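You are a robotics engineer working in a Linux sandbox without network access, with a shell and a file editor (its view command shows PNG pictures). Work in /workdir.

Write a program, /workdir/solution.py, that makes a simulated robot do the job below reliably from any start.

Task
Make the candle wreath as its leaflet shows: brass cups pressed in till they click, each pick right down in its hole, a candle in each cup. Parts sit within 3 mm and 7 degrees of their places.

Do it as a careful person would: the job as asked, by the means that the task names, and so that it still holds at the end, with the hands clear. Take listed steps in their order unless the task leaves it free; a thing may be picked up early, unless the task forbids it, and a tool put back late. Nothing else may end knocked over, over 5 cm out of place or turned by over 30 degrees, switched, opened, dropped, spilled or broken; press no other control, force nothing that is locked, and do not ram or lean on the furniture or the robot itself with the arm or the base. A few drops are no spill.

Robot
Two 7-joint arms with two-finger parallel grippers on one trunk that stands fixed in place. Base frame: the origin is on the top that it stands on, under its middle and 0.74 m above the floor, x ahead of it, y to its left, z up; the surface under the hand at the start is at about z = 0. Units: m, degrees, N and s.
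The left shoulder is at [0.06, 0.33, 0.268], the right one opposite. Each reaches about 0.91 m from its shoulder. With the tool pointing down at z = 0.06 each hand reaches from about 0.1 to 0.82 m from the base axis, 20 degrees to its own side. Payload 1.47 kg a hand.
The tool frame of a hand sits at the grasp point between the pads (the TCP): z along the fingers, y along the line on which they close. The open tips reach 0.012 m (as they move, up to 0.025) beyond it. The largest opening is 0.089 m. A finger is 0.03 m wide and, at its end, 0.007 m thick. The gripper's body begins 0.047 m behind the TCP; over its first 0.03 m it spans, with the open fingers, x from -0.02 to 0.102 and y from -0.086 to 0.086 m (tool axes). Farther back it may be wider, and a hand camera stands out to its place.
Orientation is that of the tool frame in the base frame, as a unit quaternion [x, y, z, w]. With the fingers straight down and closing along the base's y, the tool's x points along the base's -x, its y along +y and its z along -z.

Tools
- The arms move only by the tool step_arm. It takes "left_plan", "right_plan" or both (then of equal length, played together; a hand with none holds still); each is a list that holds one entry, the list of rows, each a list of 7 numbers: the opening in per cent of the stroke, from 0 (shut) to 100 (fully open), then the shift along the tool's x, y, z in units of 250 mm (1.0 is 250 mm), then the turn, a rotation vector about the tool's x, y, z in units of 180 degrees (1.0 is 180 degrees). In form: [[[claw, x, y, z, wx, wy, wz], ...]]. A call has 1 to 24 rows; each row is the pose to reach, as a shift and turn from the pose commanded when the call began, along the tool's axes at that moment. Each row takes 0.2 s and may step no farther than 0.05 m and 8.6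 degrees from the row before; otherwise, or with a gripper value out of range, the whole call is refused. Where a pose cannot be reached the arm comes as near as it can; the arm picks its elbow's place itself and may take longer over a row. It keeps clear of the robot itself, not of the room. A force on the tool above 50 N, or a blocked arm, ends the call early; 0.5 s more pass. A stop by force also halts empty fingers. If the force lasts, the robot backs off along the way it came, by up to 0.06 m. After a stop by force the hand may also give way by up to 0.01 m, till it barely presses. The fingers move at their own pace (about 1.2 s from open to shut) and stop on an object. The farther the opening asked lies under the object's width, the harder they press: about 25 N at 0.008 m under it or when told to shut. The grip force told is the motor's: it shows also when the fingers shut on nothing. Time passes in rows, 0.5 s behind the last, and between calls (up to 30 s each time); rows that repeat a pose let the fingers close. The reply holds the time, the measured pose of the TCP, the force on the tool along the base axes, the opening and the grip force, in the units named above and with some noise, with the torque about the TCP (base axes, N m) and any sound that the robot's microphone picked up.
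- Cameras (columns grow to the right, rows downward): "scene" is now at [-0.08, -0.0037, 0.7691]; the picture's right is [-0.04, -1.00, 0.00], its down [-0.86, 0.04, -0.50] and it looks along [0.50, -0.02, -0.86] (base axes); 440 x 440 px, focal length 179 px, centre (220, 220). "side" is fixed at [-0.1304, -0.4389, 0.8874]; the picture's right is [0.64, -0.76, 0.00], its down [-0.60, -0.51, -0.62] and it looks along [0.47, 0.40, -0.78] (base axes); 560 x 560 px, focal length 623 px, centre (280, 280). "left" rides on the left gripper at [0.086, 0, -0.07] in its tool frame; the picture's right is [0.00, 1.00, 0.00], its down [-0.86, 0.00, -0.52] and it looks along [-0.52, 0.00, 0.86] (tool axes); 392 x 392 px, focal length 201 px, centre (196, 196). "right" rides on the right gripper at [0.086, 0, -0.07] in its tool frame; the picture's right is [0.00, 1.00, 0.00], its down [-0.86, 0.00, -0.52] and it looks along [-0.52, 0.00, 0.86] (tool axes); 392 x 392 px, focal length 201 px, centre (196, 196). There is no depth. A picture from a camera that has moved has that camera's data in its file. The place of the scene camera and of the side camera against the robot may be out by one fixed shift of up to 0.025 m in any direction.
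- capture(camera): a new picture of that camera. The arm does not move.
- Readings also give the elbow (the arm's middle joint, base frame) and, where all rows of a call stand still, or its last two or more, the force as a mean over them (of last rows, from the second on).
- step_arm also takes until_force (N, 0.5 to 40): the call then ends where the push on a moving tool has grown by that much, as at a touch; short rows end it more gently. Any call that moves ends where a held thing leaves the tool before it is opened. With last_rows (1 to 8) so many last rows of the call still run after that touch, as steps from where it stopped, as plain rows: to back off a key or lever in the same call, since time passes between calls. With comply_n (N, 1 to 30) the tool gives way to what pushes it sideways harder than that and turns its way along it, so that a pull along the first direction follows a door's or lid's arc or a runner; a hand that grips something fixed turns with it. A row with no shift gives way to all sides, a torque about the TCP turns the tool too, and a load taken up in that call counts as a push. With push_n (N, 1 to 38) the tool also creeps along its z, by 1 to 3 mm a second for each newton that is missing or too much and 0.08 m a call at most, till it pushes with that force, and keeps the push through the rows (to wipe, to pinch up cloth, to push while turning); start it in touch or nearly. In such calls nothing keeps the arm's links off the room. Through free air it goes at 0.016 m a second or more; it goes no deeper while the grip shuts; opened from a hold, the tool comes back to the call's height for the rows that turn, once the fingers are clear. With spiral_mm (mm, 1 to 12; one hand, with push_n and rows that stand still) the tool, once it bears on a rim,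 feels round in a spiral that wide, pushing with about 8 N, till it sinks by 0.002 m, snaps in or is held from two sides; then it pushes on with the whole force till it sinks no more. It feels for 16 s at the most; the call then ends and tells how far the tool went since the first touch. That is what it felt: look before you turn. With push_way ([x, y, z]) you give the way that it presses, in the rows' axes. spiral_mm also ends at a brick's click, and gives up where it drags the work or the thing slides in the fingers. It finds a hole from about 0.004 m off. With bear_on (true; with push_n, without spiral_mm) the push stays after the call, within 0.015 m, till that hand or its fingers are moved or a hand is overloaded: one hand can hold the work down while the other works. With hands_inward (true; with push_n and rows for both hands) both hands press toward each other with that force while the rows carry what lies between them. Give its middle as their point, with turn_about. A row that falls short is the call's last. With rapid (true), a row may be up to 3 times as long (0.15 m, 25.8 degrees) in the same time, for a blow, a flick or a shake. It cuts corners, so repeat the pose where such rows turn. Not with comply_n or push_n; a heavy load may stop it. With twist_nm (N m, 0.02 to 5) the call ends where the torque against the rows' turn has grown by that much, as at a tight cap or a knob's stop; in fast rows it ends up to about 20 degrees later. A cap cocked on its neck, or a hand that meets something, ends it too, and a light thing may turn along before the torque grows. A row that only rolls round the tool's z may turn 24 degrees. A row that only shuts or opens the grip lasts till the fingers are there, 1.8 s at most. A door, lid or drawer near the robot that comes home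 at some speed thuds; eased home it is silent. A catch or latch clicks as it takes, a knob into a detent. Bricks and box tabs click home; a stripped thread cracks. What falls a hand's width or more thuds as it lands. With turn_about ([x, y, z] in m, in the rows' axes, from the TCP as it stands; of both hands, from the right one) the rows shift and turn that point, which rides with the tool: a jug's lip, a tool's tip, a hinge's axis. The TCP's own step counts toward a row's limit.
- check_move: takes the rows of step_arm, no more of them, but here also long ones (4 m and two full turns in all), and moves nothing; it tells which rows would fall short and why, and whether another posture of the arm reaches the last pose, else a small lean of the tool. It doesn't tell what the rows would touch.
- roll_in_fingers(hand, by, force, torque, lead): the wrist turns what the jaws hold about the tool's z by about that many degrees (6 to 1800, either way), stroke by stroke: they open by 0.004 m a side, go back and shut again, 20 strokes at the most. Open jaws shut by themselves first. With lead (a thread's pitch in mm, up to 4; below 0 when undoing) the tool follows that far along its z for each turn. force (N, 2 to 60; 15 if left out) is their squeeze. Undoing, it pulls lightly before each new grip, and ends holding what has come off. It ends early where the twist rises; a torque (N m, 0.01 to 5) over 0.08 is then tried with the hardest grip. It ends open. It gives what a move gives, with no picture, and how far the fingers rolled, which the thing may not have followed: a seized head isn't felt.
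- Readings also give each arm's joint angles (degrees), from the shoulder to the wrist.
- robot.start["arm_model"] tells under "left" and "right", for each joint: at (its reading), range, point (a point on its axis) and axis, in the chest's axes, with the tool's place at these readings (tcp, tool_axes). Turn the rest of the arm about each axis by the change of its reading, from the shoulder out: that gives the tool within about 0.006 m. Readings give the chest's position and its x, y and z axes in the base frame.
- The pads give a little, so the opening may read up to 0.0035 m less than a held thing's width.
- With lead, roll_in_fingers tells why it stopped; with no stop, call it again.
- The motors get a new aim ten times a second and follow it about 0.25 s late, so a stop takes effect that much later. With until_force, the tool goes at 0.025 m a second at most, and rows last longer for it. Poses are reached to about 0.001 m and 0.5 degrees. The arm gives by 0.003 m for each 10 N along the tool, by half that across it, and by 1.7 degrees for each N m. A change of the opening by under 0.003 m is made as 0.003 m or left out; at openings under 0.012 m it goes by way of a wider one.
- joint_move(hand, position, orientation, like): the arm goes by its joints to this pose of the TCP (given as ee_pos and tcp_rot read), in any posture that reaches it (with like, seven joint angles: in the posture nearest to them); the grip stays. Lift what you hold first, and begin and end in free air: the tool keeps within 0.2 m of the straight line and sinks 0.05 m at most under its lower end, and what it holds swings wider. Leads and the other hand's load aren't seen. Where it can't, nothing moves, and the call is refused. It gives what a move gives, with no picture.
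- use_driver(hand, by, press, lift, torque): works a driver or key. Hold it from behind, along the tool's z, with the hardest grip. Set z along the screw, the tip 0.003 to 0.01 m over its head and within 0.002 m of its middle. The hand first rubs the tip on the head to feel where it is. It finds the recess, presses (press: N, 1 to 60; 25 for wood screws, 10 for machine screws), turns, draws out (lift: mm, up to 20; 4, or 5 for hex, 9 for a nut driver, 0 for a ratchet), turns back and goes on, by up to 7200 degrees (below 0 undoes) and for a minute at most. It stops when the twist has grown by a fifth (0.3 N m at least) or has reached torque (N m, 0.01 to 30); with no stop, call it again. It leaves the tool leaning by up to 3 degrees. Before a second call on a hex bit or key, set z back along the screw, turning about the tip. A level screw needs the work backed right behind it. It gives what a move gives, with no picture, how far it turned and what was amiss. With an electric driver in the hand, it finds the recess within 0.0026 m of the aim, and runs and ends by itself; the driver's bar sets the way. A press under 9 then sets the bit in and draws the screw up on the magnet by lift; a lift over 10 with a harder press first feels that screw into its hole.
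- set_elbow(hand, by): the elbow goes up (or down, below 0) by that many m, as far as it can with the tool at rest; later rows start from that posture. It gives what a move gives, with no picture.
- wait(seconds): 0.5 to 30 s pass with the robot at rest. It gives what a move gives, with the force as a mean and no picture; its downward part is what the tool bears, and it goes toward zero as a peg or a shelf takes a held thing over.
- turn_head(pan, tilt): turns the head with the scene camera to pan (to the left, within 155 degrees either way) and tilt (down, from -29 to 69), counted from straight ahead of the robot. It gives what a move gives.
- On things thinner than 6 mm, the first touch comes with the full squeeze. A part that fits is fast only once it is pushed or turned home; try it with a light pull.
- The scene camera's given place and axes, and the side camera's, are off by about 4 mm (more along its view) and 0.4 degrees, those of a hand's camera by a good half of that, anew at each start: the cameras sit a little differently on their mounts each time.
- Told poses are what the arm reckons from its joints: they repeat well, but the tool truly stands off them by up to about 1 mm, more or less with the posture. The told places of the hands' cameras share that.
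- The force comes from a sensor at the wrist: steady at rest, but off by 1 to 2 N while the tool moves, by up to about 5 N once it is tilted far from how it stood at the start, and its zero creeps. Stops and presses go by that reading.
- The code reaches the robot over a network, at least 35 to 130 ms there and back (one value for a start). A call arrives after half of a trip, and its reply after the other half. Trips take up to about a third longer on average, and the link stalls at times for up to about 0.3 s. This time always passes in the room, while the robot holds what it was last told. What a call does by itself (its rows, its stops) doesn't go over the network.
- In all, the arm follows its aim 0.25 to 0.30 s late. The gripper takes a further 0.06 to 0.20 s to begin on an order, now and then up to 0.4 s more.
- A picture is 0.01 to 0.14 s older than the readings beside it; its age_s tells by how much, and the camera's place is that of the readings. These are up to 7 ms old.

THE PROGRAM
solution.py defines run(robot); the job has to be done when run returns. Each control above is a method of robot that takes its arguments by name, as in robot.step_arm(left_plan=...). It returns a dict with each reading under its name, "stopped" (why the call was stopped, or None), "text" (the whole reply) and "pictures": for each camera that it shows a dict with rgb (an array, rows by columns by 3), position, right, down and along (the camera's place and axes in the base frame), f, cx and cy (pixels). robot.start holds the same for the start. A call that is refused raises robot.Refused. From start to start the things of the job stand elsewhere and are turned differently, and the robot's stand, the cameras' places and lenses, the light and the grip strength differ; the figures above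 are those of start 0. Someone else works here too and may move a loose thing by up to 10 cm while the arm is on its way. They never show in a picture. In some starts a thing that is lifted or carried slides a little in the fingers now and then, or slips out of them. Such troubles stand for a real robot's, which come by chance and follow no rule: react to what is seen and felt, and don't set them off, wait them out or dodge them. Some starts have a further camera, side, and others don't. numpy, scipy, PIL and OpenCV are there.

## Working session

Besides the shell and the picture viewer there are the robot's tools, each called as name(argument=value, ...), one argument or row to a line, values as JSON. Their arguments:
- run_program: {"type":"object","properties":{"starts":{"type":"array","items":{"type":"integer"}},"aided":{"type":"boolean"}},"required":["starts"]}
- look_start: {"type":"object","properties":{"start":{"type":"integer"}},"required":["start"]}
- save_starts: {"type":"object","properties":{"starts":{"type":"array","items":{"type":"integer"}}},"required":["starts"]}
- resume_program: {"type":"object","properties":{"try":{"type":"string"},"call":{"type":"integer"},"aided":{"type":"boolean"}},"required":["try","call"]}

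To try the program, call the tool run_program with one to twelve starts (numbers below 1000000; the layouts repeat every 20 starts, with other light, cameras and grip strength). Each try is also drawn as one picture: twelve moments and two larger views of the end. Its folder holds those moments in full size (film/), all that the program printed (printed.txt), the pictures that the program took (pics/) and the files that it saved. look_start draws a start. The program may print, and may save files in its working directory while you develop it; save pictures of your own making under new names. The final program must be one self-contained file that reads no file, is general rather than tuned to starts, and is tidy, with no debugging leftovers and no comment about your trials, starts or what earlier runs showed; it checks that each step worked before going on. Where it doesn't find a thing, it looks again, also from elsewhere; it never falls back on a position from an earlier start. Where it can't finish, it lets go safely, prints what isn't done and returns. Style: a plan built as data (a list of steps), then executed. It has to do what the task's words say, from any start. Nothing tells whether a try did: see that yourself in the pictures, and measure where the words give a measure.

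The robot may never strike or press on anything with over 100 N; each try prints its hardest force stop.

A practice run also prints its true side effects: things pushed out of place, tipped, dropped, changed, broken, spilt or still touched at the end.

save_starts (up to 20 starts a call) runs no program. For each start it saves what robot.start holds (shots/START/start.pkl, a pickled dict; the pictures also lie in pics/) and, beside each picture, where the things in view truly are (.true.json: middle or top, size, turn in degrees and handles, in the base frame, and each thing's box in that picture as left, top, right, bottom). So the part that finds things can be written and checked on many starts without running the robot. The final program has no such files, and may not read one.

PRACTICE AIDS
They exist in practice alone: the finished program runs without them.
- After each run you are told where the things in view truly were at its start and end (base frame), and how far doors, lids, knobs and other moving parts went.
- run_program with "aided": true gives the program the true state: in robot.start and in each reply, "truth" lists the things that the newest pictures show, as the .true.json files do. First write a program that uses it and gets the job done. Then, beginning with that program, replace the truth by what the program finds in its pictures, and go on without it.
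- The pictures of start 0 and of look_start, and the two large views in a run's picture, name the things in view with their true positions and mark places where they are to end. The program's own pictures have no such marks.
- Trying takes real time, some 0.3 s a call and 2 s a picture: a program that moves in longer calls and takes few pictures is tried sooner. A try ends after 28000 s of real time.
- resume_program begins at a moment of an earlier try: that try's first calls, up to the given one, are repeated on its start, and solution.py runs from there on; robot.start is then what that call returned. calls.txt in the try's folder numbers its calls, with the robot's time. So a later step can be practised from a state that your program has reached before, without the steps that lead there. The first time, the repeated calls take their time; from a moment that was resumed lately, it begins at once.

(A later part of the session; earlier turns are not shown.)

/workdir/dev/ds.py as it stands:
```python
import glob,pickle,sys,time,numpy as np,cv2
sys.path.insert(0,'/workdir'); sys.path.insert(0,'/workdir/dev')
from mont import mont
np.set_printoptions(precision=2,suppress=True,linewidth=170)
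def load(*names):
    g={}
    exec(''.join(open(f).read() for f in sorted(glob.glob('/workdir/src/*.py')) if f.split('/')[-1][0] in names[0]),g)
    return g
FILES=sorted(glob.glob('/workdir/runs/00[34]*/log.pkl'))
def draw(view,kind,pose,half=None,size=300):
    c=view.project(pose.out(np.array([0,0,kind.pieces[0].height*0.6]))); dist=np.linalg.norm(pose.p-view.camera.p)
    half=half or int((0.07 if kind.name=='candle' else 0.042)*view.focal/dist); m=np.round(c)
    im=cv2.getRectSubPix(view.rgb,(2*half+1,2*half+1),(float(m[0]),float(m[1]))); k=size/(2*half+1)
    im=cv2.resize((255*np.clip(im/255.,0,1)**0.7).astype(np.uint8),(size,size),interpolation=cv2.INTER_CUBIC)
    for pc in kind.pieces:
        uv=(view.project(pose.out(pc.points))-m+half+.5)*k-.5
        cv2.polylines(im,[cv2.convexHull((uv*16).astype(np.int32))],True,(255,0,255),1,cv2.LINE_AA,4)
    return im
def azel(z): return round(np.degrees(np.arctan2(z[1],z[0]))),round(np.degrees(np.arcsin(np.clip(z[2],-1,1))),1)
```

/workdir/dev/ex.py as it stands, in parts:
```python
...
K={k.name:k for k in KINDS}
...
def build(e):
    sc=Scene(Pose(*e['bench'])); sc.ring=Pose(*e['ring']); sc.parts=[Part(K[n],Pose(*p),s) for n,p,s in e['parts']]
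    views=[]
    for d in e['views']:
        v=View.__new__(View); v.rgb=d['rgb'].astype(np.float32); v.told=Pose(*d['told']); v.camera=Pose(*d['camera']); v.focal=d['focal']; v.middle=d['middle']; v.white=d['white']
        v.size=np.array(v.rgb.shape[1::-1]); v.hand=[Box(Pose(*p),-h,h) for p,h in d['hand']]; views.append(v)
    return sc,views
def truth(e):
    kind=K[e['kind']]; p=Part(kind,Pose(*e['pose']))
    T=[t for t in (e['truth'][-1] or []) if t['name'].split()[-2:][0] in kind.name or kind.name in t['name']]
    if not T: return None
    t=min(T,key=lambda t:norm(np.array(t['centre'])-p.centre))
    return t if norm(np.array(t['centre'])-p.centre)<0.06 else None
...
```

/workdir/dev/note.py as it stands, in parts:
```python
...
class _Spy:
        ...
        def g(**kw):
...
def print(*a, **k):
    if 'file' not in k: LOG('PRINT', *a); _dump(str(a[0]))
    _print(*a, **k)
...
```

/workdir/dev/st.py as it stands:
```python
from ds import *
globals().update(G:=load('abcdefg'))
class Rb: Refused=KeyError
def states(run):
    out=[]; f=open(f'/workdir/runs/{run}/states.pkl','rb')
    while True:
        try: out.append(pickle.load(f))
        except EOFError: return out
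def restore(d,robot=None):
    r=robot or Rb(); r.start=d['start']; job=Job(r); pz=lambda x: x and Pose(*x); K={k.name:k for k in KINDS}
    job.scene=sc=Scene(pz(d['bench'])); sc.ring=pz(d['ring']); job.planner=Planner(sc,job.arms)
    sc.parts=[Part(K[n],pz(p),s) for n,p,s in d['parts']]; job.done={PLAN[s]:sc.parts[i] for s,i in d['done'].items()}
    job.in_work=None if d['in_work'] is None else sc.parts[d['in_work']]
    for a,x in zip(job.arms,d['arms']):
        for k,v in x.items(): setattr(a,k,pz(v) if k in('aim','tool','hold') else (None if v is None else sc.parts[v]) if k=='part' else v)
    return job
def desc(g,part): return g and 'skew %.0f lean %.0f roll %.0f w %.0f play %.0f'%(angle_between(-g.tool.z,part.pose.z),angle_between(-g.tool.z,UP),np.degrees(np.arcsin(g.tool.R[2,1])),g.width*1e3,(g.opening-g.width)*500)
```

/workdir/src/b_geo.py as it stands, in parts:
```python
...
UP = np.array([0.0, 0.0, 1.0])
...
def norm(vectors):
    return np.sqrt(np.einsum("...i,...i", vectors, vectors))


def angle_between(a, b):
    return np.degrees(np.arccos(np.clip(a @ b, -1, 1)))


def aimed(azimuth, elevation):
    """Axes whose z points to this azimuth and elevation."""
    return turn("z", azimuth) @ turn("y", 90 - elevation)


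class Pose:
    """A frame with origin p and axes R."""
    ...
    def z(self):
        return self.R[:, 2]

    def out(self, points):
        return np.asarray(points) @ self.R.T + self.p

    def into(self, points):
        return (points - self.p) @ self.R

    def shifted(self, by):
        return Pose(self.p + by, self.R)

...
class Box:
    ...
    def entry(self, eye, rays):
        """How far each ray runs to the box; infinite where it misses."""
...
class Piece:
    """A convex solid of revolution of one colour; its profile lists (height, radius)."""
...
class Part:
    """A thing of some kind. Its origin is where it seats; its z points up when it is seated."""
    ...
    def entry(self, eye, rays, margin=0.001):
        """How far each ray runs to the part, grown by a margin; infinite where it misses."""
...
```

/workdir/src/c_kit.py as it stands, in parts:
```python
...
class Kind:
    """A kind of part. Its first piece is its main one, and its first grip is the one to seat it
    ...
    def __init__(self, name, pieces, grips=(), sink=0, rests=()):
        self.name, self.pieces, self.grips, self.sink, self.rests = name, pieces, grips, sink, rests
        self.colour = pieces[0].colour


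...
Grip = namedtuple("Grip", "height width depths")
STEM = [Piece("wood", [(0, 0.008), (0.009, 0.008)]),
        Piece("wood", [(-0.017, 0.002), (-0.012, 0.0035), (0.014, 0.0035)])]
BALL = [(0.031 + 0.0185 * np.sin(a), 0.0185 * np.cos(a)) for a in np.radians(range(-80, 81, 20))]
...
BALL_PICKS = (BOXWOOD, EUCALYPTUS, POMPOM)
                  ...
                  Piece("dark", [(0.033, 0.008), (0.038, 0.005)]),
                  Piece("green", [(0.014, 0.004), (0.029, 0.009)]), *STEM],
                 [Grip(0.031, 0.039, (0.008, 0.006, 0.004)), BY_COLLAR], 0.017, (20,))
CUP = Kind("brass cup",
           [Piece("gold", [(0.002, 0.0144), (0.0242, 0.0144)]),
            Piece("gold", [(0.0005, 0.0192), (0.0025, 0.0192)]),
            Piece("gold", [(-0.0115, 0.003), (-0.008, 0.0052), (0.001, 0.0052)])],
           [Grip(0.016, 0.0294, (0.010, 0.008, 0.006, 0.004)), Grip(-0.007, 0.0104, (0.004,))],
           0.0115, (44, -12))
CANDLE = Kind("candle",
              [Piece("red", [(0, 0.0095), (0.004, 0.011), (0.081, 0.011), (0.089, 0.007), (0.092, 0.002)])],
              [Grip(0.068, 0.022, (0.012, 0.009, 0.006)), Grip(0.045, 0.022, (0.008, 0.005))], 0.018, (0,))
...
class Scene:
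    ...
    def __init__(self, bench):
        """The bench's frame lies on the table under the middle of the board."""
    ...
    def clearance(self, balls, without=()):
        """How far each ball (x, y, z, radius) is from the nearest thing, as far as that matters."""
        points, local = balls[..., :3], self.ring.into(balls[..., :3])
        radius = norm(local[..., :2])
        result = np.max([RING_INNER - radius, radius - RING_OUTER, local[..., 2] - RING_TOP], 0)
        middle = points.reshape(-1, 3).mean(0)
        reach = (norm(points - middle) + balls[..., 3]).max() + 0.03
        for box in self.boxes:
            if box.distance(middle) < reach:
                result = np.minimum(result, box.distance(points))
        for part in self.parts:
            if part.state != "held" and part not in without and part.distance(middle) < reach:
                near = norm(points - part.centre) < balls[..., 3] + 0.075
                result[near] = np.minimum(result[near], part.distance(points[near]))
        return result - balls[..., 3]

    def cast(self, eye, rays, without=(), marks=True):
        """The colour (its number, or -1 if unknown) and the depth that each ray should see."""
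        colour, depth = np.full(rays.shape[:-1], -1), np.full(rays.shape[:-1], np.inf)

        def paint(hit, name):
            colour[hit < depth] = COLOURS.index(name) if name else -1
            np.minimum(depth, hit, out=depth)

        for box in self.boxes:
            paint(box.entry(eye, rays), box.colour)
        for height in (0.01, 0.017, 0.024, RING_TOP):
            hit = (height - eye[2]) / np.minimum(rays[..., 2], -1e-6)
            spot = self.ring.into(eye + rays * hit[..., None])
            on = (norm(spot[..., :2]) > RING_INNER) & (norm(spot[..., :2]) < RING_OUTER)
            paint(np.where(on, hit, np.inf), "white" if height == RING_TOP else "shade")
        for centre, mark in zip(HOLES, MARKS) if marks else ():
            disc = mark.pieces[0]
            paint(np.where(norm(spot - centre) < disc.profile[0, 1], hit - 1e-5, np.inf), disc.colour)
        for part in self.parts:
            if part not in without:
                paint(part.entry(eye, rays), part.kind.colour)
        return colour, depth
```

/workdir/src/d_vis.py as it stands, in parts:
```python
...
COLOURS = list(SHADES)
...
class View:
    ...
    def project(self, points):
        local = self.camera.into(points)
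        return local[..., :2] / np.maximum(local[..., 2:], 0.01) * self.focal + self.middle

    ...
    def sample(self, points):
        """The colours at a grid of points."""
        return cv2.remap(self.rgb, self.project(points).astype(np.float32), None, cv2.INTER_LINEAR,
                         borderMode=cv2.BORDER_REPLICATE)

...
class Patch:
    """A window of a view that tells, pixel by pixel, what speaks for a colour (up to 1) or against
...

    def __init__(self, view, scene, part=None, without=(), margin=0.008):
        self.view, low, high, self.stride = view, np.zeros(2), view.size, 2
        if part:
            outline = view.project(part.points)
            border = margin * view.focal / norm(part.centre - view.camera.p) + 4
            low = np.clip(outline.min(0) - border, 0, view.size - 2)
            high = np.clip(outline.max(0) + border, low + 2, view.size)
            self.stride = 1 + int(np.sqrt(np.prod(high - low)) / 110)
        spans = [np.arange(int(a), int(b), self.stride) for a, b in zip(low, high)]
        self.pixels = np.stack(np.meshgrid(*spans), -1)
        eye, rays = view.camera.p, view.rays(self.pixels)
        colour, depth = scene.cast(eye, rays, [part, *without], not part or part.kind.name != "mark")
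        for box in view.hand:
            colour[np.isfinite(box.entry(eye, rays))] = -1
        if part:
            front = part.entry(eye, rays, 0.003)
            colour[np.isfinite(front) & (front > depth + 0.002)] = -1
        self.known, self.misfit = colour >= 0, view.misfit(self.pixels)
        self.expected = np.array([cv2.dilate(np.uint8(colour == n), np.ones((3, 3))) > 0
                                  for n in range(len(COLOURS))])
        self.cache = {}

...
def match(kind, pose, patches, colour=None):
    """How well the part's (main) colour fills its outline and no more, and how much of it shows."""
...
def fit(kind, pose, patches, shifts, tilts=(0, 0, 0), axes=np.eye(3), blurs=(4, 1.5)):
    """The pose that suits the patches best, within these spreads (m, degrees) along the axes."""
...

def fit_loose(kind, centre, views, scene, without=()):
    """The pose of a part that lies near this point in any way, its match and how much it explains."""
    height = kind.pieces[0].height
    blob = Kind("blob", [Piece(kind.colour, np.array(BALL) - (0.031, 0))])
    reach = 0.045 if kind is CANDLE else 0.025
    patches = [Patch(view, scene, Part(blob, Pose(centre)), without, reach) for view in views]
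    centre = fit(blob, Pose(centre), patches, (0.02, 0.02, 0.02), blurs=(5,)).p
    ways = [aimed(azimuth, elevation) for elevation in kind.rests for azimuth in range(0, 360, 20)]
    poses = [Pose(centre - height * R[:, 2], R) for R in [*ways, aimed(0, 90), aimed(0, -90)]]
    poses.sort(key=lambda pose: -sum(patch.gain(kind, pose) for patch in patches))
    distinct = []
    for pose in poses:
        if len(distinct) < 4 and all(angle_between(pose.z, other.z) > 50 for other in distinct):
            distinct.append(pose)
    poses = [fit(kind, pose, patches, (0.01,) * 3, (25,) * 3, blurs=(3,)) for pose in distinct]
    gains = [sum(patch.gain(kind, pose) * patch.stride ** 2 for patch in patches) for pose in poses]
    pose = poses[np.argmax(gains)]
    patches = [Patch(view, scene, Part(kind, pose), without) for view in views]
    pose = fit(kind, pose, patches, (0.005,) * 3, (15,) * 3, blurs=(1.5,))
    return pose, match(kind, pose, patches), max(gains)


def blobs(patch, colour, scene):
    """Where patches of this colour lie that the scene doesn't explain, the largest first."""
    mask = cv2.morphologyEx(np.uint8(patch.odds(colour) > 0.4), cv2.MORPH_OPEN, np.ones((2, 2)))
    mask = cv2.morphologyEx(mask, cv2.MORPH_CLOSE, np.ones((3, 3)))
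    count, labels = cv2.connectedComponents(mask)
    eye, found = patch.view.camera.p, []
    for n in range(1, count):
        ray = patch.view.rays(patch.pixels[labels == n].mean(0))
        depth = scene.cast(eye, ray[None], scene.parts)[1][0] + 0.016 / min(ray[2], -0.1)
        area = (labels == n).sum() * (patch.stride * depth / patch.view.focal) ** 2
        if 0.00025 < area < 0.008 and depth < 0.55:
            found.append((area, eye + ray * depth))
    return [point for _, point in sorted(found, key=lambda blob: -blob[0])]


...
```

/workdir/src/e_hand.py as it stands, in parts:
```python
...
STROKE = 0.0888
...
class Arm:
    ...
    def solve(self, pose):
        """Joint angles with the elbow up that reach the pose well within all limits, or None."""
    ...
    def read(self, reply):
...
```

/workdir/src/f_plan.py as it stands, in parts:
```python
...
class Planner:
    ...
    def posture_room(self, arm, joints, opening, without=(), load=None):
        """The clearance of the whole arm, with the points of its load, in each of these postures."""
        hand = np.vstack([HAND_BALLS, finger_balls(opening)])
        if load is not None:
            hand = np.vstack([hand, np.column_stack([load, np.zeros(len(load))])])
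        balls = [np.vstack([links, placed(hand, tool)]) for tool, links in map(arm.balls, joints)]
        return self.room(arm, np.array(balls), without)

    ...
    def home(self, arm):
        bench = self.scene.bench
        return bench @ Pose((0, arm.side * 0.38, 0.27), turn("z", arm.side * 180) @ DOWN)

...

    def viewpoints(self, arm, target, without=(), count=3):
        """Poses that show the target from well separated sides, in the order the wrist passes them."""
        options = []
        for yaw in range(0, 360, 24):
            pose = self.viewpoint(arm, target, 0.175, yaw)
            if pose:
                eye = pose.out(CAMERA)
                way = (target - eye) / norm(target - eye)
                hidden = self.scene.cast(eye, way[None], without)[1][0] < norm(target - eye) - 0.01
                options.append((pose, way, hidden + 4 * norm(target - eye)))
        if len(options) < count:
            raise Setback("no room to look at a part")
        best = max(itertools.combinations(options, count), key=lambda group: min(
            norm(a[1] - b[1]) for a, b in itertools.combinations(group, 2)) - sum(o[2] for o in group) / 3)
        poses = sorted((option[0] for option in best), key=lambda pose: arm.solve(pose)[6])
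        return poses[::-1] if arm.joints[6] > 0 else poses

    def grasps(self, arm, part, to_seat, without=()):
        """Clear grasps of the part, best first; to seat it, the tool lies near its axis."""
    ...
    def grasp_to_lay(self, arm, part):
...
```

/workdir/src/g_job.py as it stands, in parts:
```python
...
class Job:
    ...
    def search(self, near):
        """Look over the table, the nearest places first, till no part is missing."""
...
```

View /workdir/v/a.png

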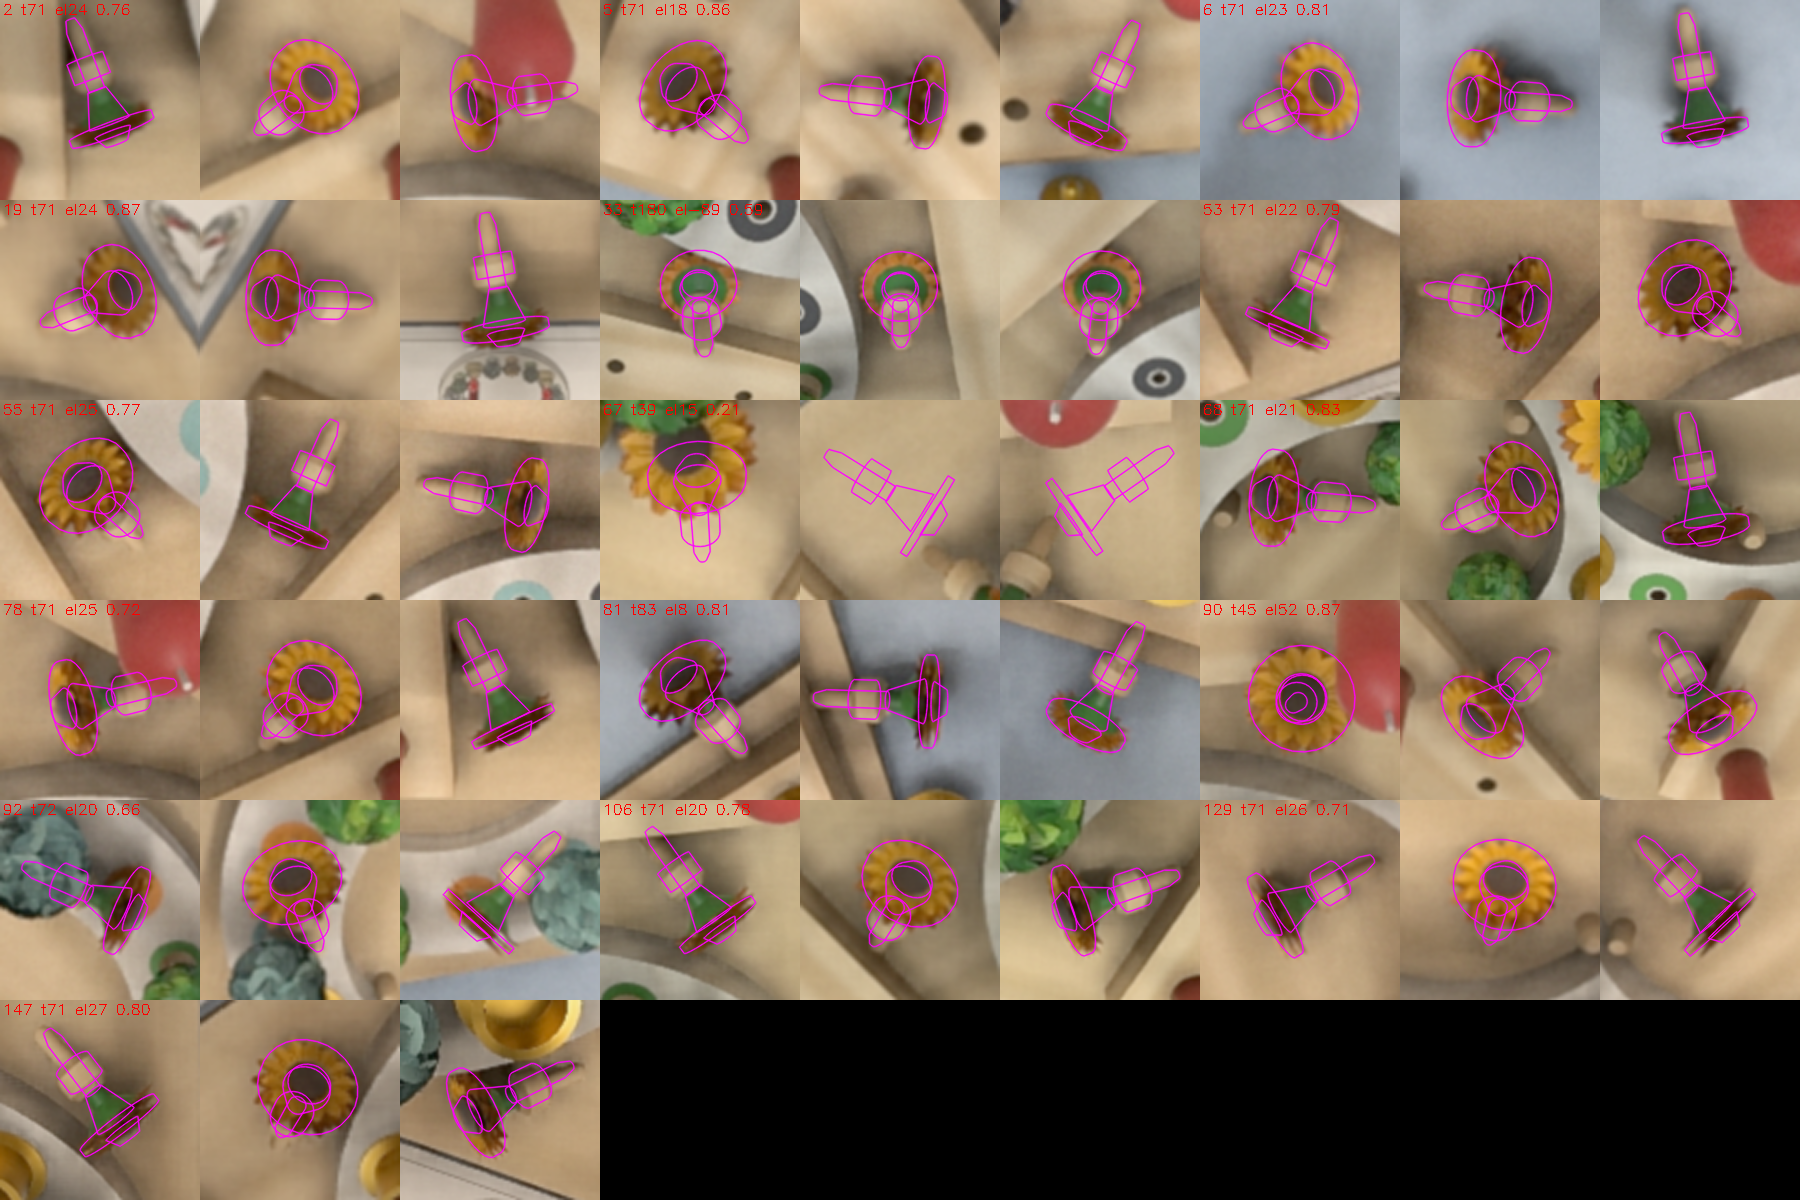

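```bash
cd /workdir; cp -r src src_v2; python - <<'EOF'
import re
p='src/d_vis.py'; s=open(p).read()
a=s.index('def fit_loose'); b=s.index('def blobs')
new='''def locate(colour, point, views, scene):
    """The middle of a thing of this colour that lies near the point."""
    blob = Kind("blob", [Piece(colour, np.array(BALL) - (0.031, 0))])
    patches = [Patch(view, scene, Part(blob, Pose(point)), 0.055) for view in views]
    span = np.arange(-0.036, 0.037, 0.004)
    shifts = np.array(list(itertools.product(span, span, span))).reshape(len(span), -1, 3)
    votes = -5 * norm(shifts)
    for patch in patches:
        size = 0.01 * patch.view.focal / norm(point - patch.view.camera.p) / patch.stride
        odds = cv2.GaussianBlur(np.maximum(patch.odds(colour), 0), (0, 0), size)
        pixels = (patch.view.project(point + shifts) - patch.pixels[0, 0]) / patch.stride
        votes += np.sqrt(cv2.remap(odds, pixels.astype(np.float32), None, cv2.INTER_LINEAR))
    return fit(blob, Pose(point + shifts.reshape(-1, 3)[votes.argmax()]), patches, (0.01,) * 3, blurs=(3,)).p


def find_stem(kind, centre, views, scene):
    """The axes of a ball pick. Its stem shows as a bright ridge, and as wood where none is expected."""
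    ways = np.array([aimed(137.5 * n, np.degrees(np.arcsin(1 - n / 400))) for n in np.arange(0.5, 800)])
    heights = np.concatenate([np.linspace(-0.013, -0.003, 5), np.linspace(0.001, 0.009, 5)])
    radii = np.where(heights < 0, 0.0035, 0.008)[:, None]
    spine = centre + ways[:, None, :, 2] * (heights - 0.031)[:, None]
    gaps = scene.clearance(np.dstack([spine, np.broadcast_to(radii, (*spine.shape[:2], 1))]))
    scores = np.where(gaps.min(1) > -0.005, 0.0, -np.inf)
    ball = Part(Kind("ball", kind.pieces[:1]), Pose(centre - UP * 0.031))
    for view in views:
        eye = view.camera.p
        side = np.cross(ways[:, None, :, 2], (centre - eye) / norm(centre - eye))
        level = [np.log(view.sample(spine + side / norm(side)[..., None] * offset)[..., 0] + 15)
                 for offset in (radii - 0.0018, radii + 0.002, 0.0018 - radii, -0.002 - radii)]
        ridge = np.tanh(np.minimum(level[0] - level[1], level[2] - level[3]) / 0.15) * norm(side)
        colour, depth = scene.cast(eye, (spine - eye) / norm(spine - eye)[..., None], [*scene.parts, ball])
        misfit = view.misfit(np.clip(view.project(spine).round().astype(int), 0, view.size - 1))
        wood = (np.take_along_axis(misfit, colour[None], 0)[0] - misfit[COLOURS.index("wood")]) * (colour >= 0)
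        scores += ((ridge + np.clip(wood / 2.5, -1, 1)) * (depth > norm(spine - eye) - 0.003)).mean(1)
    return ways[scores.argmax()]


def fit_loose(kind, point, views, scene):
    """The pose of a part that lies near this point in any way, its match and how much it explains."""
    height, centre = kind.pieces[0].height, locate(kind.colour, point, views, scene)
    if kind in BALL_PICKS:
        ways = [find_stem(kind, centre, views, scene)]
    else:
        ways = [aimed(azimuth, elevation) for elevation in kind.rests for azimuth in range(0, 360, 20)]
        ways += [aimed(0, 90)] if kind is CANDLE else [aimed(0, 90), aimed(0, -90)]
    poses = [Pose(centre - height * R[:, 2], R) for R in ways]
    reach = 0.06 if kind is CANDLE else 0.04
    patches = [Patch(view, scene, Part(Kind("point", [Piece(kind.colour, BALL)]), Pose(centre - UP * 0.031)), reach - 0.0185) for view in views]

    def gain(pose):
        return sum(patch.gain(kind, pose) * patch.stride ** 2 for patch in patches)

    distinct = []
    for pose in sorted(poses, key=gain, reverse=True):
        if len(distinct) < 5 and all(angle_between(pose.z, other.z) > 50 for other in distinct):
            distinct.append(pose)
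    if len(distinct) > 1:
        distinct = [fit(kind, pose, patches, (0.01,) * 3, (25,) * 3, blurs=(3,)) for pose in distinct]
    pose = max(distinct, key=gain)
    close = [Patch(view, scene, Part(kind, pose)) for view in views]
    pose = fit(kind, pose, close, (0.005,) * 3, (10,) * 3, blurs=(1.5,))
    return pose, match(kind, pose, close), gain(pose)


'''
s=s[:a]+new+s[b:]
s=s.replace("def __init__(self, view, scene, part=None, without=(), margin=0.008):","def __init__(self, view, scene, part=None, margin=0.008):")
s=s.replace('''        colour, depth = scene.cast(eye, rays, [part, *without], not part or part.kind.name != "mark")''','''        others = [other for other in scene.parts if other is not part]
        colour, depth = scene.cast(eye, rays, others, not part or part.kind.name != "mark")''')
s=s.replace("scene.cast(eye, ray[None], scene.parts)[1][0]","scene.cast(eye, ray[None], [])[1][0]")
open(p,'w').write(s)
p='src/c_kit.py'; s=open(p).read()
s=s.replace('''    def cast(self, eye, rays, without=(), marks=True):
        """The colour (its number, or -1 if unknown) and the depth that each ray should see."""''','''    def cast(self, eye, rays, parts, marks=True):
        """The colour (its number, or -1 if unknown) and the depth that each ray sees, with these parts."""''')
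s=s.replace('''        for part in self.parts:
            if part not in without:
                paint(part.entry(eye, rays), part.kind.colour)''','''        for part in parts:
            paint(part.entry(eye, rays), part.kind.colour)''')
s=s.replace('''Piece("green", [(0.014, 0.004), (0.029, 0.009)]), *STEM],''','''Piece("green", [(0.028, 0.0105), (0.03, 0.012)]),
                  Piece("green", [(0.014, 0.004), (0.028, 0.009)]), *STEM],''')
open(p,'w').write(s)
p='src/f_plan.py'; s=open(p).read()
s=s.replace("def viewpoints(self, arm, target, without=(), count=3):","def viewpoints(self, arm, target, count=3):").replace("self.scene.cast(eye, way[None], without)","self.scene.cast(eye, way[None], self.scene.parts)")
open(p,'w').write(s)
EOF
cat > dev/t32.py <<'EOF'
from ex import *
E=pickle.load(open('dev/E.pkl','rb')); out={}
part,of=int(sys.argv[1]),int(sys.argv[2])
for i,e in enumerate(E):
    if i%of!=part: continue
    kind=K[e['kind']]; sc,views=build(e); t0=time.time(); pose,q,g=fit_loose(kind,e['point'],views,sc); old=Pose(*e['pose']); t=truth(e)
    out[i]=(pose.p,pose.R,tuple(q))
    c=pose.out(UP*{'candle':0.046,'sunflower pick':0.011}.get(kind.name,0.0168))
    err=t and np.array(t['centre'])-c; dt=t and t['tilt']-angle_between(pose.z,UP)
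    if (t and (norm(err)>0.0035 or abs(dt)>5)) or q[0]<0.75 or (not t and (angle_between(pose.z,old.z)>6 or norm(pose.p-old.p)>0.002)):
        print(i,kind.name,(sc.bench.into(pose.p)*1e3).round(),azel(pose.z),'old',azel(old.z),'q %.2f %.2f (old %.2f)'%(*q,e['q'][0]),t and (err*1e3).round(1),t and t['tilt'],'%.1fs'%(time.time()-t0))
pickle.dump(out,open(f'dev/fit{part}.pkl','wb'))
EOF
export OMP_NUM_THREADS=1 OPENBLAS_NUM_THREADS=1; (python dev/t32.py 0 2 > v/o0.txt 2>&1 & python dev/t32.py 1 2 > v/o1.txt 2>&1; wait); sort -n v/o0.txt v/o1.txt | sed 's/np.float64//g'
```

```text
2 sunflower pick [  63. -170.   15.] (23, (24.5)) old (23, (24.3)) q 0.77 0.96 (old 0.76) [-1.  -0.7  1.4] 71 3.7s
15 boxwood pick [-77. 292.  54.] (-154, (9.0)) old (121, (16.4)) q 0.96 0.97 (old 0.96) [-13.7  -6.1 -11.5] 0 0.9s
16 eucalyptus pick [ -45. -215.   51.] (-89, (-8.8)) old (-178, (22.5)) q 0.93 0.98 (old 0.92) [ 0.6  1.5 -1. ] 89 1.9s
17 eucalyptus pick [ -45. -208.   42.] (-90, (9.3)) old (172, (21.3)) q 0.93 0.99 (old 0.93) [ 0.6  0.1 -1.4] 71 1.0s
31 boxwood pick [-76. 242.  68.] (78, (-48.7)) old (62, (24.0)) q 0.93 0.93 (old 0.83) [-0.5 -2.5  2.5] 134 1.9s
32 boxwood pick [-10. 471.  38.] (68, (-45.6)) old (-24, (89.9)) q 0.91 0.94 (old 0.83) [-0.5 -1.7  3. ] 134 0.7s
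33 sunflower pick [  -6. -160.   47.] (-129, (-89.6)) old (133, (-89.3)) q 0.73 0.95 (old 0.59) [-1.3 -0.4  1.3] 180 4.2s
36 pompom pick [-22.  94.  42.] (38, (13.7)) old (38, (14.4)) q 0.73 0.61 (old 0.73) [-1.  -0.5  1.5] 72 2.2s
37 pompom pick [  58. -274.   37.] (-164, (42.5)) old (-121, (17.3)) q 0.93 0.99 (old 0.94) [-11.4  -3.1  -3.6] 0 0.9s
38 pompom pick [   9. -215.   62.] (-20, (28.8)) old (124, (20.8)) q 0.93 0.99 (old 0.92) [10.6 -4.5 -7.1] 0 1.3s
52 eucalyptus pick [ -47. -251.   58.] (-70, (0.1)) old (64, (22.7)) q 0.93 0.99 (old 0.94) [  5.7 -13.5 -13. ] 0 1.3s
55 sunflower pick [  73. -148.   15.] (-171, (25.2)) old (-171, (25.1)) q 0.78 0.97 (old 0.77) [ 3.3 -1.   1. ] 71 4.4s
66 boxwood pick [  1. -67.  14.] (15, (26.6)) old (18, (13.5)) q 0.94 0.99 (old 0.95) [-0.6 -3.2  2.5] 70 0.9s
67 sunflower pick [ 82. 128.  21.] (-136, (57.4)) old (-154, (15.0)) q 0.87 0.94 (old 0.21) [1.6 3.  1.5] 39 5.0s
70 pompom pick [  16. -254.   58.] (-55, (1.3)) old (-170, (84.5)) q 0.94 0.99 (old 0.94) [  8.5 -12.4 -13.4] 0 1.3s
78 sunflower pick [  70. -167.   14.] (28, (25.5)) old (28, (25.4)) q 0.74 0.99 (old 0.72) [-0.3 -0.6  2. ] 71 4.5s
90 sunflower pick [ 73. 164.  20.] (68, (52.5)) old (68, (52.4)) q 0.87 0.95 (old 0.87) [-1.1 -2.6  0.8] 45 4.3s
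92 sunflower pick [-95. -28.  39.] (122, (20.8)) old (122, (20.8)) q 0.68 0.64 (old 0.66) [ 2.  -0.5  0.9] 72 5.1s
102 boxwood pick [ 17. -45.  23.] (108, (9.0)) old (108, (2.7)) q 0.95 0.97 (old 0.95) [ 1.3 -0.2 -1.3] 70 0.8s
109 pompom pick [-16. 507.  37.] (-36, (-43.9)) old (178, (87.4)) q 0.84 0.99 (old 0.83) [-2.1  2.2  2.5] 133 0.7s
125 boxwood pick [-103. -116.   32.] (-153, (-11.8)) old (-51, (20.6)) q 0.94 0.97 (old 0.93) [ 1.2  0.6 -1.6] 90 1.0s
128 eucalyptus pick [ -84. -166.   28.] (15, (1.1)) old (15, (-0.5)) q 0.91 0.99 (old 0.91) [-1.1 -1.3 -2.2] 80 1.6s
129 sunflower pick [-44. -26.  14.] (2, (26.6)) old (2, (26.8)) q 0.71 0.97 (old 0.71) [-1.3 -0.7  2.5] 71 5.3s
130 pompom pick [ 16. 159.  55.] (103, (-88.2)) old (106, (-88.5)) q 0.81 0.98 (old 0.81) [-0.1  1.1  4.6] 180 1.5s
134 candle [ 54. -95.  52.] (-92, (-14.6)) old (-92, (-14.6)) q 0.85 0.99 (old 0.85) [1.4 3.9 2. ] 74 1.3s
144 boxwood pick [-54. 174.  36.] (-138, (-16.1)) old (-40, (22.8)) q 0.96 0.98 (old 0.93) [ 0.9  2.2 -1.2] 98 1.3s
146 boxwood pick [-46. 444.  38.] (-2, (-45.7)) old (-63, (88.7)) q 0.94 0.96 (old 0.87) [-2.4  1.2  2.9] 134 0.8s
147 sunflower pick [112. 111.  13.] (-53, (27.6)) old (-53, (27.5)) q 0.80 0.97 (old 0.80) [-1.4  3.4  2.8] 71 5.2s
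151 candle [161.  78.  67.] (136, (-14.2)) old (177, (-54.6)) q 0.55 0.97 (old 0.42) [  0.9 -23.5 -35.4] 90 1.4s
```

```bash
cd /workdir; cat > dev/t33.py <<'EOF'
from ex import *
E=pickle.load(open('dev/E.pkl','rb')); rows=[]
for i in map(int,sys.argv[1:]):
    e=E[i]; kind=K[e['kind']]; sc,views=build(e); pose,q,g=fit_loose(kind,e['point'],views,sc); t=truth(e)
    print(i,e['run'],e['call'],sc.bench.into(e['point']),t and sc.bench.into(np.array(t['centre'])),t and t['tilt'],q,g)
    rows.append(np.hstack([draw(v,kind,pose,size=300) for v in views]))
rows+=[rows[0]*0]*(len(rows)%2)
cv2.imwrite('v/a.png',np.vstack([np.hstack(rows[i:i+2]) for i in range(0,len(rows),2)])[...,::-1])
EOF
python dev/t33.py 134 135 151 152; grep -A12 "DROP candle" runs/012_start35/log.txt | cut -c1-150 | head -30
```

```text
134 012_start33 760 [ 0.02 -0.16  0.02] [ 0.05 -0.14  0.04] 74 Match(score=np.float64(0.8545964281212624), seen=np.float64(0.9869645281412942)) 8765.725562164209
135 012_start33 804 [-0.    0.49  0.01] [0.01 0.49 0.01] 90 Match(score=np.float64(0.9500584393663069), seen=np.float64(0.9969282083485405)) 7894.029816744679
151 012_start35 841 [0.12 0.15 0.02] [0.13 0.09 0.02] 90 Match(score=np.float64(0.5524707340624309), seen=np.float64(0.9717135071637548)) 1656.8575534787756
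152 012_start35 893 [ 0.11 -0.17  0.04] [ 0.09 -0.16  0.05] 0 Match(score=np.float64(0.9577158396201689), seen=np.float64(0.9809009010901564)) 5780.232188905567
[829 1632] DROP candle f 0.62 (93.3 127.9 165.7)
[830 1633]    ! step_arm None heard thud stopped None
[831 1634] PRINT Hole 2: dropped on purpose.
[831 1634] == step 16 candle 2
[841 1648] examine candle (139.5 127.5 76.2) az177 el-54.6 0.42 1.00  TRUE-est (17.5 -42.9 -18.7) tilt 90
[849 1660] examine candle (94.5 111.8 19.3) az-37 el-0.1 0.94 0.99  TRUE-est (-0.5 2.1 0.8) tilt 90
[849 1660] PRINT Hole 2: there is no way to take the candle.
[849 1660] == step 16 candle 2
[857 1677] examine candle (94.6 111.8 19.5) az-37 el0.0 0.94 1.00  TRUE-est (-0.7 2.0 0.5) tilt 90
[860 1683] pick racked (104.0 279.0 9.0) moved (-1.0 -1.0 -0.0) 0.93 0.96  TRUE-est (-0.0 1.9 0.0) tilt 0
[863 1688] grip left opening 0.0216 skew 0 lean 0 F [0.8, 1.2, -0.9]
[866 1694] hand moved (0.1 0.2 1.3) tilt 0.4 0.98 0.91 op 0.0216  TRUE-est (0.1 2.0 1.6) tilt 1
[866 1694] seat (0.4 -2.3)
--
[880 1724] DROP candle f 0.16 (92.1 -156.5 152.2)
[881 1725]    ! step_arm None heard thud stopped None
[882 1726] PRINT Hole 6: dropped on purpose.
[882 1726] == step 17 candle 6
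[893 1742] examine candle (91.8 -156.1 94.7) az-38 el-89.5 0.96 0.98  TRUE-est (-0.0 0.1 6.3) tilt 0
[893 1742] PRINT Hole 6: there is no way to take the candle.
[893 1742] == step 17 candle 6
[900 1758] examine candle (91.8 -156.3 94.7) az5 el-89.7 0.96 0.98  TRUE-est (-0.0 0.1 6.3) tilt 0
[903 1763] pick racked (105.9 -279.0 9.0) moved (0.9 1.0 -0.0) 0.93 0.96  TRUE-est (-0.6 -0.1 0.0) tilt 0
[906 1769] grip right opening 0.0216 skew 0 lean 0 F [0.3, -0.8, 0.9]
[910 1775] hand moved (0.0 0.0 2.4) tilt 0.5 0.99 0.80 op 0.0216  TRUE-est (-0.2 -0.6 1.2) tilt 0
[910 1775] seat (-1.5 2.1)
[912 1784] touch at (0.6 0.1 -0.4) F [1.6, -1.1, 1.3] True
```

View /workdir/v/a.png

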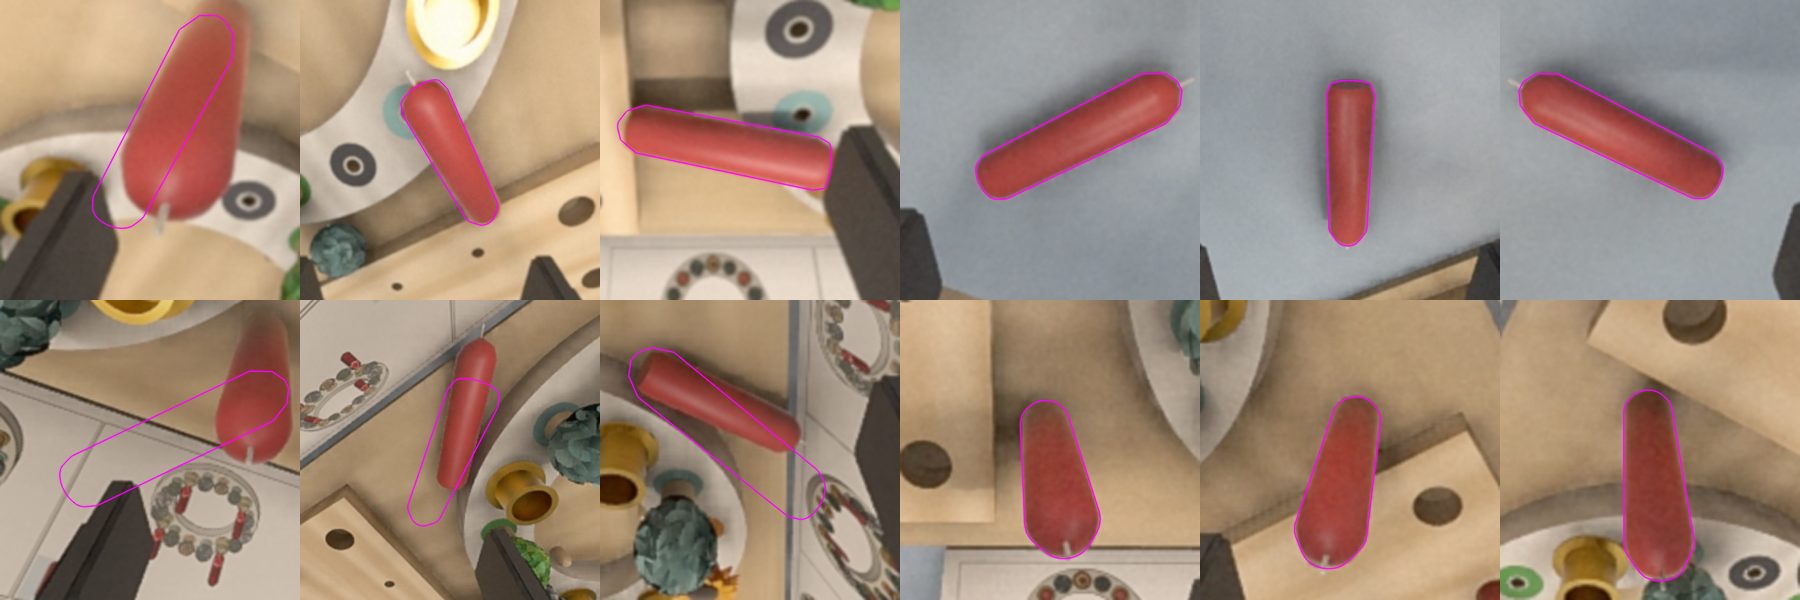

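```bash
cd /workdir; cat > dev/cases.py <<'EOF'
from ex import *
E=pickle.load(open('dev/E.pkl','rb')); F={**pickle.load(open('dev/fit0.pkl','rb')),**pickle.load(open('dev/fit1.pkl','rb'))}
_st={}
def case(i):
    e=E[i]; run=e['run']
    if run not in _st: _st[run]=states(run)[0]
    job=restore(_st[run]); sc,_=build(e); job.scene=job.planner.scene=sc; job.done={}; job.in_work=None
    for a in job.arms: a.part=None; a.tool=a.aim=job.planner.home(a); a.joints=a.solve(a.tool); a.opening=STROKE
    part=Part(K[e['kind']],Pose(*F[i][:2])); sc.parts.append(part)
    arm=job.arms[0 if sc.bench.into(part.centre)[1]>0 else 1]
    return job,arm,part
SKIP=(15,37,38,52,70,134,151)
def label(i,job,part): return '%d %s %s az%d el%d'%(i,part.kind.name[:6],(job.scene.bench.into(part.centre)*1e3).round().astype(int),*azel(part.pose.z))
EOF
cat > dev/t34.py <<'EOF'
from cases import *
k,of=int(sys.argv[1]),int(sys.argv[2])
for i in range(k,len(E),of):
    if i in SKIP: continue
    job,arm,part=case(i); P=job.planner; c=job.scene.bench.into(part.centre)
    if abs(c[1])>0.45 and part.pose.z[2]>-0.3 and abs(c[0])<0.12: continue
    t=time.time(); g=next(P.grasps(arm,part,False),None); t=time.time()-t
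    if g: 
        l=P.grasp_to_lay(arm,part)
        if not l: print(label(i,job,part),'grasp',desc(g,part),'NO LAY')
    else: print(label(i,job,part),'NO GRASP %.1fs'%t, 'without parts:',desc(next(P.grasps(arm,part,False,[p for p in job.scene.parts if p.kind is not CUP or p.state!='placed']),None),part))
EOF
export OMP_NUM_THREADS=1 OPENBLAS_NUM_THREADS=1; time (python dev/t34.py 0 2 > v/o0.txt 2>&1 & python dev/t34.py 1 2 > v/o1.txt 2>&1; wait); sort -n v/o0.txt v/o1.txt
```

```text
22 candle [104 193  81] az-45 el89 grasp skew 0 lean 0 roll -0 w 22 play 8 NO LAY
23 candle [ 105 -209   63] az85 el89 grasp skew 0 lean 0 roll 0 w 22 play 8 NO LAY
31 boxwoo [-72 262  45] az78 el-48 grasp skew 150 lean 11 roll 0 w 16 play 8 NO LAY
33 sunflo [  -6 -160   15] az-129 el-89 grasp skew 180 lean 0 roll -0 w 39 play 8 NO LAY
36 pompom [  2 113  49] az38 el13 NO GRASP 2.6s without parts: skew 66 lean 10 roll 0 w 37 play 8
42 candle [ 108 -244   57] az-87 el36 grasp skew 54 lean 0 roll 0 w 22 play 8 NO LAY
48 brass  [   5 -234   48] az-32 el45 NO GRASP 3.6s without parts: skew 6 lean 39 roll 0 w 29 play 8
51 eucaly [-189  -93   17] az-81 el-45 grasp skew 150 lean 21 roll 17 w 16 play 8 NO LAY
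55 sunflo [  45 -153   29] az-171 el25 NO GRASP 1.7s without parts: skew 78 lean 13 roll 0 w 16 play 4
56 pompom [ 55 320  46] az76 el-46 grasp skew 126 lean 11 roll 0 w 37 play 8 NO LAY
57 pompom [  1 488  16] az117 el-44 grasp skew 138 lean 4 roll 0 w 37 play 8 NO LAY
58 candle [106 190  81] az-55 el89 grasp skew 0 lean 0 roll -0 w 22 play 8 NO LAY
59 candle [ 77 224  82] az-123 el89 grasp skew 0 lean 0 roll -0 w 22 play 8 NO LAY
60 candle [ 105 -280   62] az80 el89 grasp skew 0 lean 0 roll 0 w 22 play 8 NO LAY
66 boxwoo [ 28 -60  28] az15 el26 NO GRASP 1.7s without parts: None
68 sunflo [ 67 -21  27] az11 el22 NO GRASP 3.6s without parts: skew 66 lean 2 roll 0 w 16 play 8
98 candle [102 161  62] az-86 el89 grasp skew 0 lean 0 roll -0 w 22 play 8 NO LAY
99 candle [ 103 -211   62] az-67 el89 grasp skew 0 lean 0 roll -0 w 22 play 8 NO LAY
108 pompom [-34 215  46] az-173 el-47 grasp skew 138 lean 1 roll 0 w 37 play 8 NO LAY
112 candle [108 283  63] az79 el83 grasp skew 0 lean 6 roll 0 w 22 play 8 NO LAY
114 candle [-78 -78  94] az59 el88 grasp skew 0 lean 2 roll 0 w 22 play 8 NO LAY
128 eucaly [ -54 -158   28] az15 el1 NO GRASP 1.6s without parts: None
130 pompom [ 16 160  24] az103 el-88 grasp skew 168 lean 10 roll 0 w 37 play 8 NO LAY
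147 sunflo [129  89  28] az-53 el27 NO GRASP 2.4s without parts: None
149 pompom [-12 321  46] az140 el-46 grasp skew 132 lean 5 roll 0 w 37 play 8 NO LAY
150 pompom [ 78 487  16] az145 el-43 grasp skew 120 lean 14 roll 0 w 37 play 8 NO LAY
152 candle [  92 -156   62] az114 el89 grasp skew 0 lean 0 roll 0 w 22 play 8 NO LAY
real	1m36.614s
user	2m52.639s
sys	0m6.024s
```

```bash
cd /workdir; cat > dev/t35.py <<'EOF'
from cases import *
for i in (36,48,55,66,68,128,147):
    job,arm,part=case(i); P=job.planner; k=part.kind; old=list(k.grips); res=[]
    for d in (0.002,0.0,-0.002,-0.004,-0.006):
        k.grips=[Grip(g.height,g.width,(d,)) for g in old if d>=-g.width*0.17]
        G_=list(itertools.islice(P.grasps(arm,part,False),3))
        if G_: res=(d,[desc(g,part) for g in G_]); break
    k.grips=old; print(label(i,job,part),res)
EOF
python dev/t35.py
```

```text
36 pompom [  2 113  49] az38 el13 (0.0, ['skew 60 lean 28 roll -23 w 37 play 4'])
48 brass  [   5 -234   48] az-32 el45 (0.002, ['skew 30 lean 26 roll 25 w 29 play 4'])
55 sunflo [  45 -153   29] az-171 el25 (-0.006, ['skew 66 lean 1 roll 0 w 39 play 4', 'skew 72 lean 7 roll 0 w 39 play 4'])
66 boxwoo [ 28 -60  28] az15 el26 (0.002, ['skew 66 lean 22 roll 21 w 37 play 4', 'skew 66 lean 22 roll -21 w 37 play 4', 'skew 54 lean 32 roll 32 w 37 play 4'])
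68 sunflo [ 67 -21  27] az11 el22 (0.0, ['skew 84 lean 20 roll 11 w 39 play 4', 'skew 84 lean 20 roll -11 w 39 play 4', 'skew 90 lean 25 roll 11 w 39 play 4'])
128 eucaly [ -54 -158   28] az15 el1 (0.0, ['skew 78 lean 26 roll 24 w 16 play 8', 'skew 84 lean 24 roll 24 w 16 play 8', 'skew 78 lean 26 roll -24 w 16 play 8'])
147 sunflo [129  89  28] az-53 el27 (-0.004, ['skew 66 lean 11 roll 11 w 39 play 4', 'skew 60 lean 11 roll 11 w 39 play 4', 'skew 60 lean 11 roll -11 w 39 play 4'])
```

```bash
cd /workdir/runs; python - <<'EOF'
import re,glob
rows={}
for f in sorted(glob.glob('008*/log.txt')+glob.glob('012*/log.txt')):
    seq=[]
    for l in open(f).read().split('\n')+['== step 0 end 0']:
        if '== step' in l:
            if len([s for s in seq if s[0] in 'ws'])>0: rows.setdefault(kind,[]).append(' '.join(seq))
            elif seq: rows.setdefault(kind+' direct',[]).append(float(seq[0][1:]))
            seq=[]; kind=l.split()[-3 if 'candle' not in l else -2]; kind='ball' if kind in('boxwood','eucalyptus','pompom') else kind
        m=re.search(r'\] (touch|wiggle|spiral_mm|press) at \((.*?)\)',l)
        if m: seq.append(m[1][0]+m[2].split()[2])
for k,v in rows.items():
    print(k,len(v), ' | '.join(v) if 'direct' not in k else (min(v),sorted(v)[len(v)//2],max(v)))
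EOF
grep -B8 -m1 "no clear way" 012_start23/log.txt | cut -c1-160; tail -3 012_start23/moves.txt
```

```text
brass direct 28 (0.0, 1.6, 3.3)
ball direct 98 (-2.3, 0.0, 2.1)
candle direct 31 (-2.5, -1.2, 0.3)
sunflower direct 11 (-1.2, 0.1, 1.7)
brass 14 t11.3 w3.0 p2.2 | t11.6 w2.7 p-0.4 | t8.4 w0.6 p-1.2 | t4.9 w4.0 p1.6 | t8.0 w-0.0 p-3.5 | t8.4 w0.9 p-0.2 | t7.7 w-0.2 p-1.4 | t7.8 w0.6 p1.0 p-0.0 | t10.8 w2.9 p0.9 | t3.6 w3.1 p-0.4 | t7.3 w-0.2 p-1.8 | t7.2 w6.1 p4.8 | t9.8 w1.9 p0.2 | t8.1 w0.7 p-0.4
ball 9 t16.5 w0.1 | t16.7 w1.7 | t18.5 w18.5 s1.0 | t19.8 w19.5 s16.3 t16.9 w16.6 s5.8 | t15.5 w-0.4 | t19.0 w18.9 s1.3 | t16.4 w0.5 | t18.9 w18.7 s0.8 | t15.9 w0.4
sunflower 8 t17.9 w17.7 s0.5 | t17.2 w1.8 | t16.4 w16.3 s-1.1 | t17.4 w17.1 s16.2 t17.4 w17.5 s16.3 t18.3 w17.9 s3.2 | t21.5 w21.7 s13.7 t12.0 w9.5 | t16.6 w0.3 | t16.8 w16.7 s-1.1 | t18.5 w18.5 s-0.1
[1917 3306] pick loose (105.7 -201.1 25.7) moved (-0.3 0.1 0.0) 0.96 0.75  TRUE-est (-0.6 0.7 1.2) tilt 54
[1920 3312] grip right opening 0.0215 skew 42 lean 15 F [0.0, -1.5, 0.0]
[1924 3318] hand moved (0.5 0.0 0.6) tilt 0.4 0.95 0.39 op 0.0215  TRUE-est (-0.8 0.9 1.3) tilt 1
[1924 3318] seat (2.0 -2.5)
[1926 3326] touch at (-0.4 0.6 -1.2) F [-0.8, 0.0, 0.7] True
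[1929 3330] check loose (-77.6 77.3 47.6) moved (-0.2 -0.1 8.6) 0.89 0.84  TRUE-est (-1.6 0.2 -8.6) tilt 0
[1929 3330] PRINT Hole 6: the candle doesn't sit right.
[1929 3330] == step 17 candle 6
[1929 3330] PRINT Hole 6: no clear way for the right arm.
[1922 3314]    got (441.5 -314.6 195.9) [ -5  -7   1 129  12  68 -95] 
[1923 3315] jump right to (247.7 30.2 196.1) like [ 74  20   0 100 -18  99 -25] [0.5867, 0.7263, -0.2275, 0.2765]
[1923 3315]    got (247.8 29.9 195.5) [ 72  20   2 100 -19  99 -24] 
```

```bash
cd /workdir; cat > dev/t36.py <<'EOF'
from st import *
S=states('012_start23'); d=[s for s in S if 'no clear way' in s['tag']][0]; job=restore(d); P=job.planner; arm=job.arms[1]; L=job.arms[0]
print(arm.tool.p,azel(arm.tool.z),np.degrees(arm.joints),'left',L.tool.p,np.degrees(L.joints))
goal=P.home(arm)
for h in (0,0.03,0.07,0.14):
    p=arm.tool.shifted(UP*(0.27+h-arm.tool.p[2])); q=arm.solve(p); print(h,None if q is None else np.degrees(q))
q=arm.solve(goal); print('home',np.degrees(q)); leg=np.linspace(arm.joints,q,12); print(P.posture_room(arm,leg,arm.opening)*1e3)
q=arm.solve(arm.tool.shifted(UP*(0.27-arm.tool.p[2])))
if q is not None: print(P.posture_room(arm,np.linspace(arm.joints,q,12),arm.opening)*1e3,P.posture_room(arm,np.linspace(q,arm.solve(goal),12),arm.opening)*1e3)
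EOF
python dev/t36.py
```

```text
[0.24 0.08 0.17] (-78, np.float64(-47.5)) [ 72.9  30.2   4.1  89.2 -18.8 100.2 -21.6] left [0.33 0.32 0.27] [  3.  -42.1   0.1 145.5   0.1  76.4   2.9]
0 [ 76.73  26.38   0.    77.91 -18.36 114.25 -27.08]
0.03 [ 76.94  26.46   0.    72.99 -19.   118.9  -28.6 ]
0.07 [ 77.26  27.66   0.    64.77 -20.26 125.62 -31.02]
0.14 [ 78.27  36.1    0.    39.84 -25.6  141.23 -38.58]
home [-22.96 -36.8    0.   142.37  -0.    74.43 -22.96]
[  7.87  -2.79  51.57  94.33 104.17 101.3   91.29  85.82  81.69  89.33  98.98  90.82]
[  7.87   5.58   3.28   2.02  -1.21  -9.08 -16.61 -23.73 -30.34 -36.34 -41.59 -45.96] [-45.96 -20.18  59.78  99.    74.06  61.07  55.61  53.75  60.04  77.41  98.62  90.82]
```

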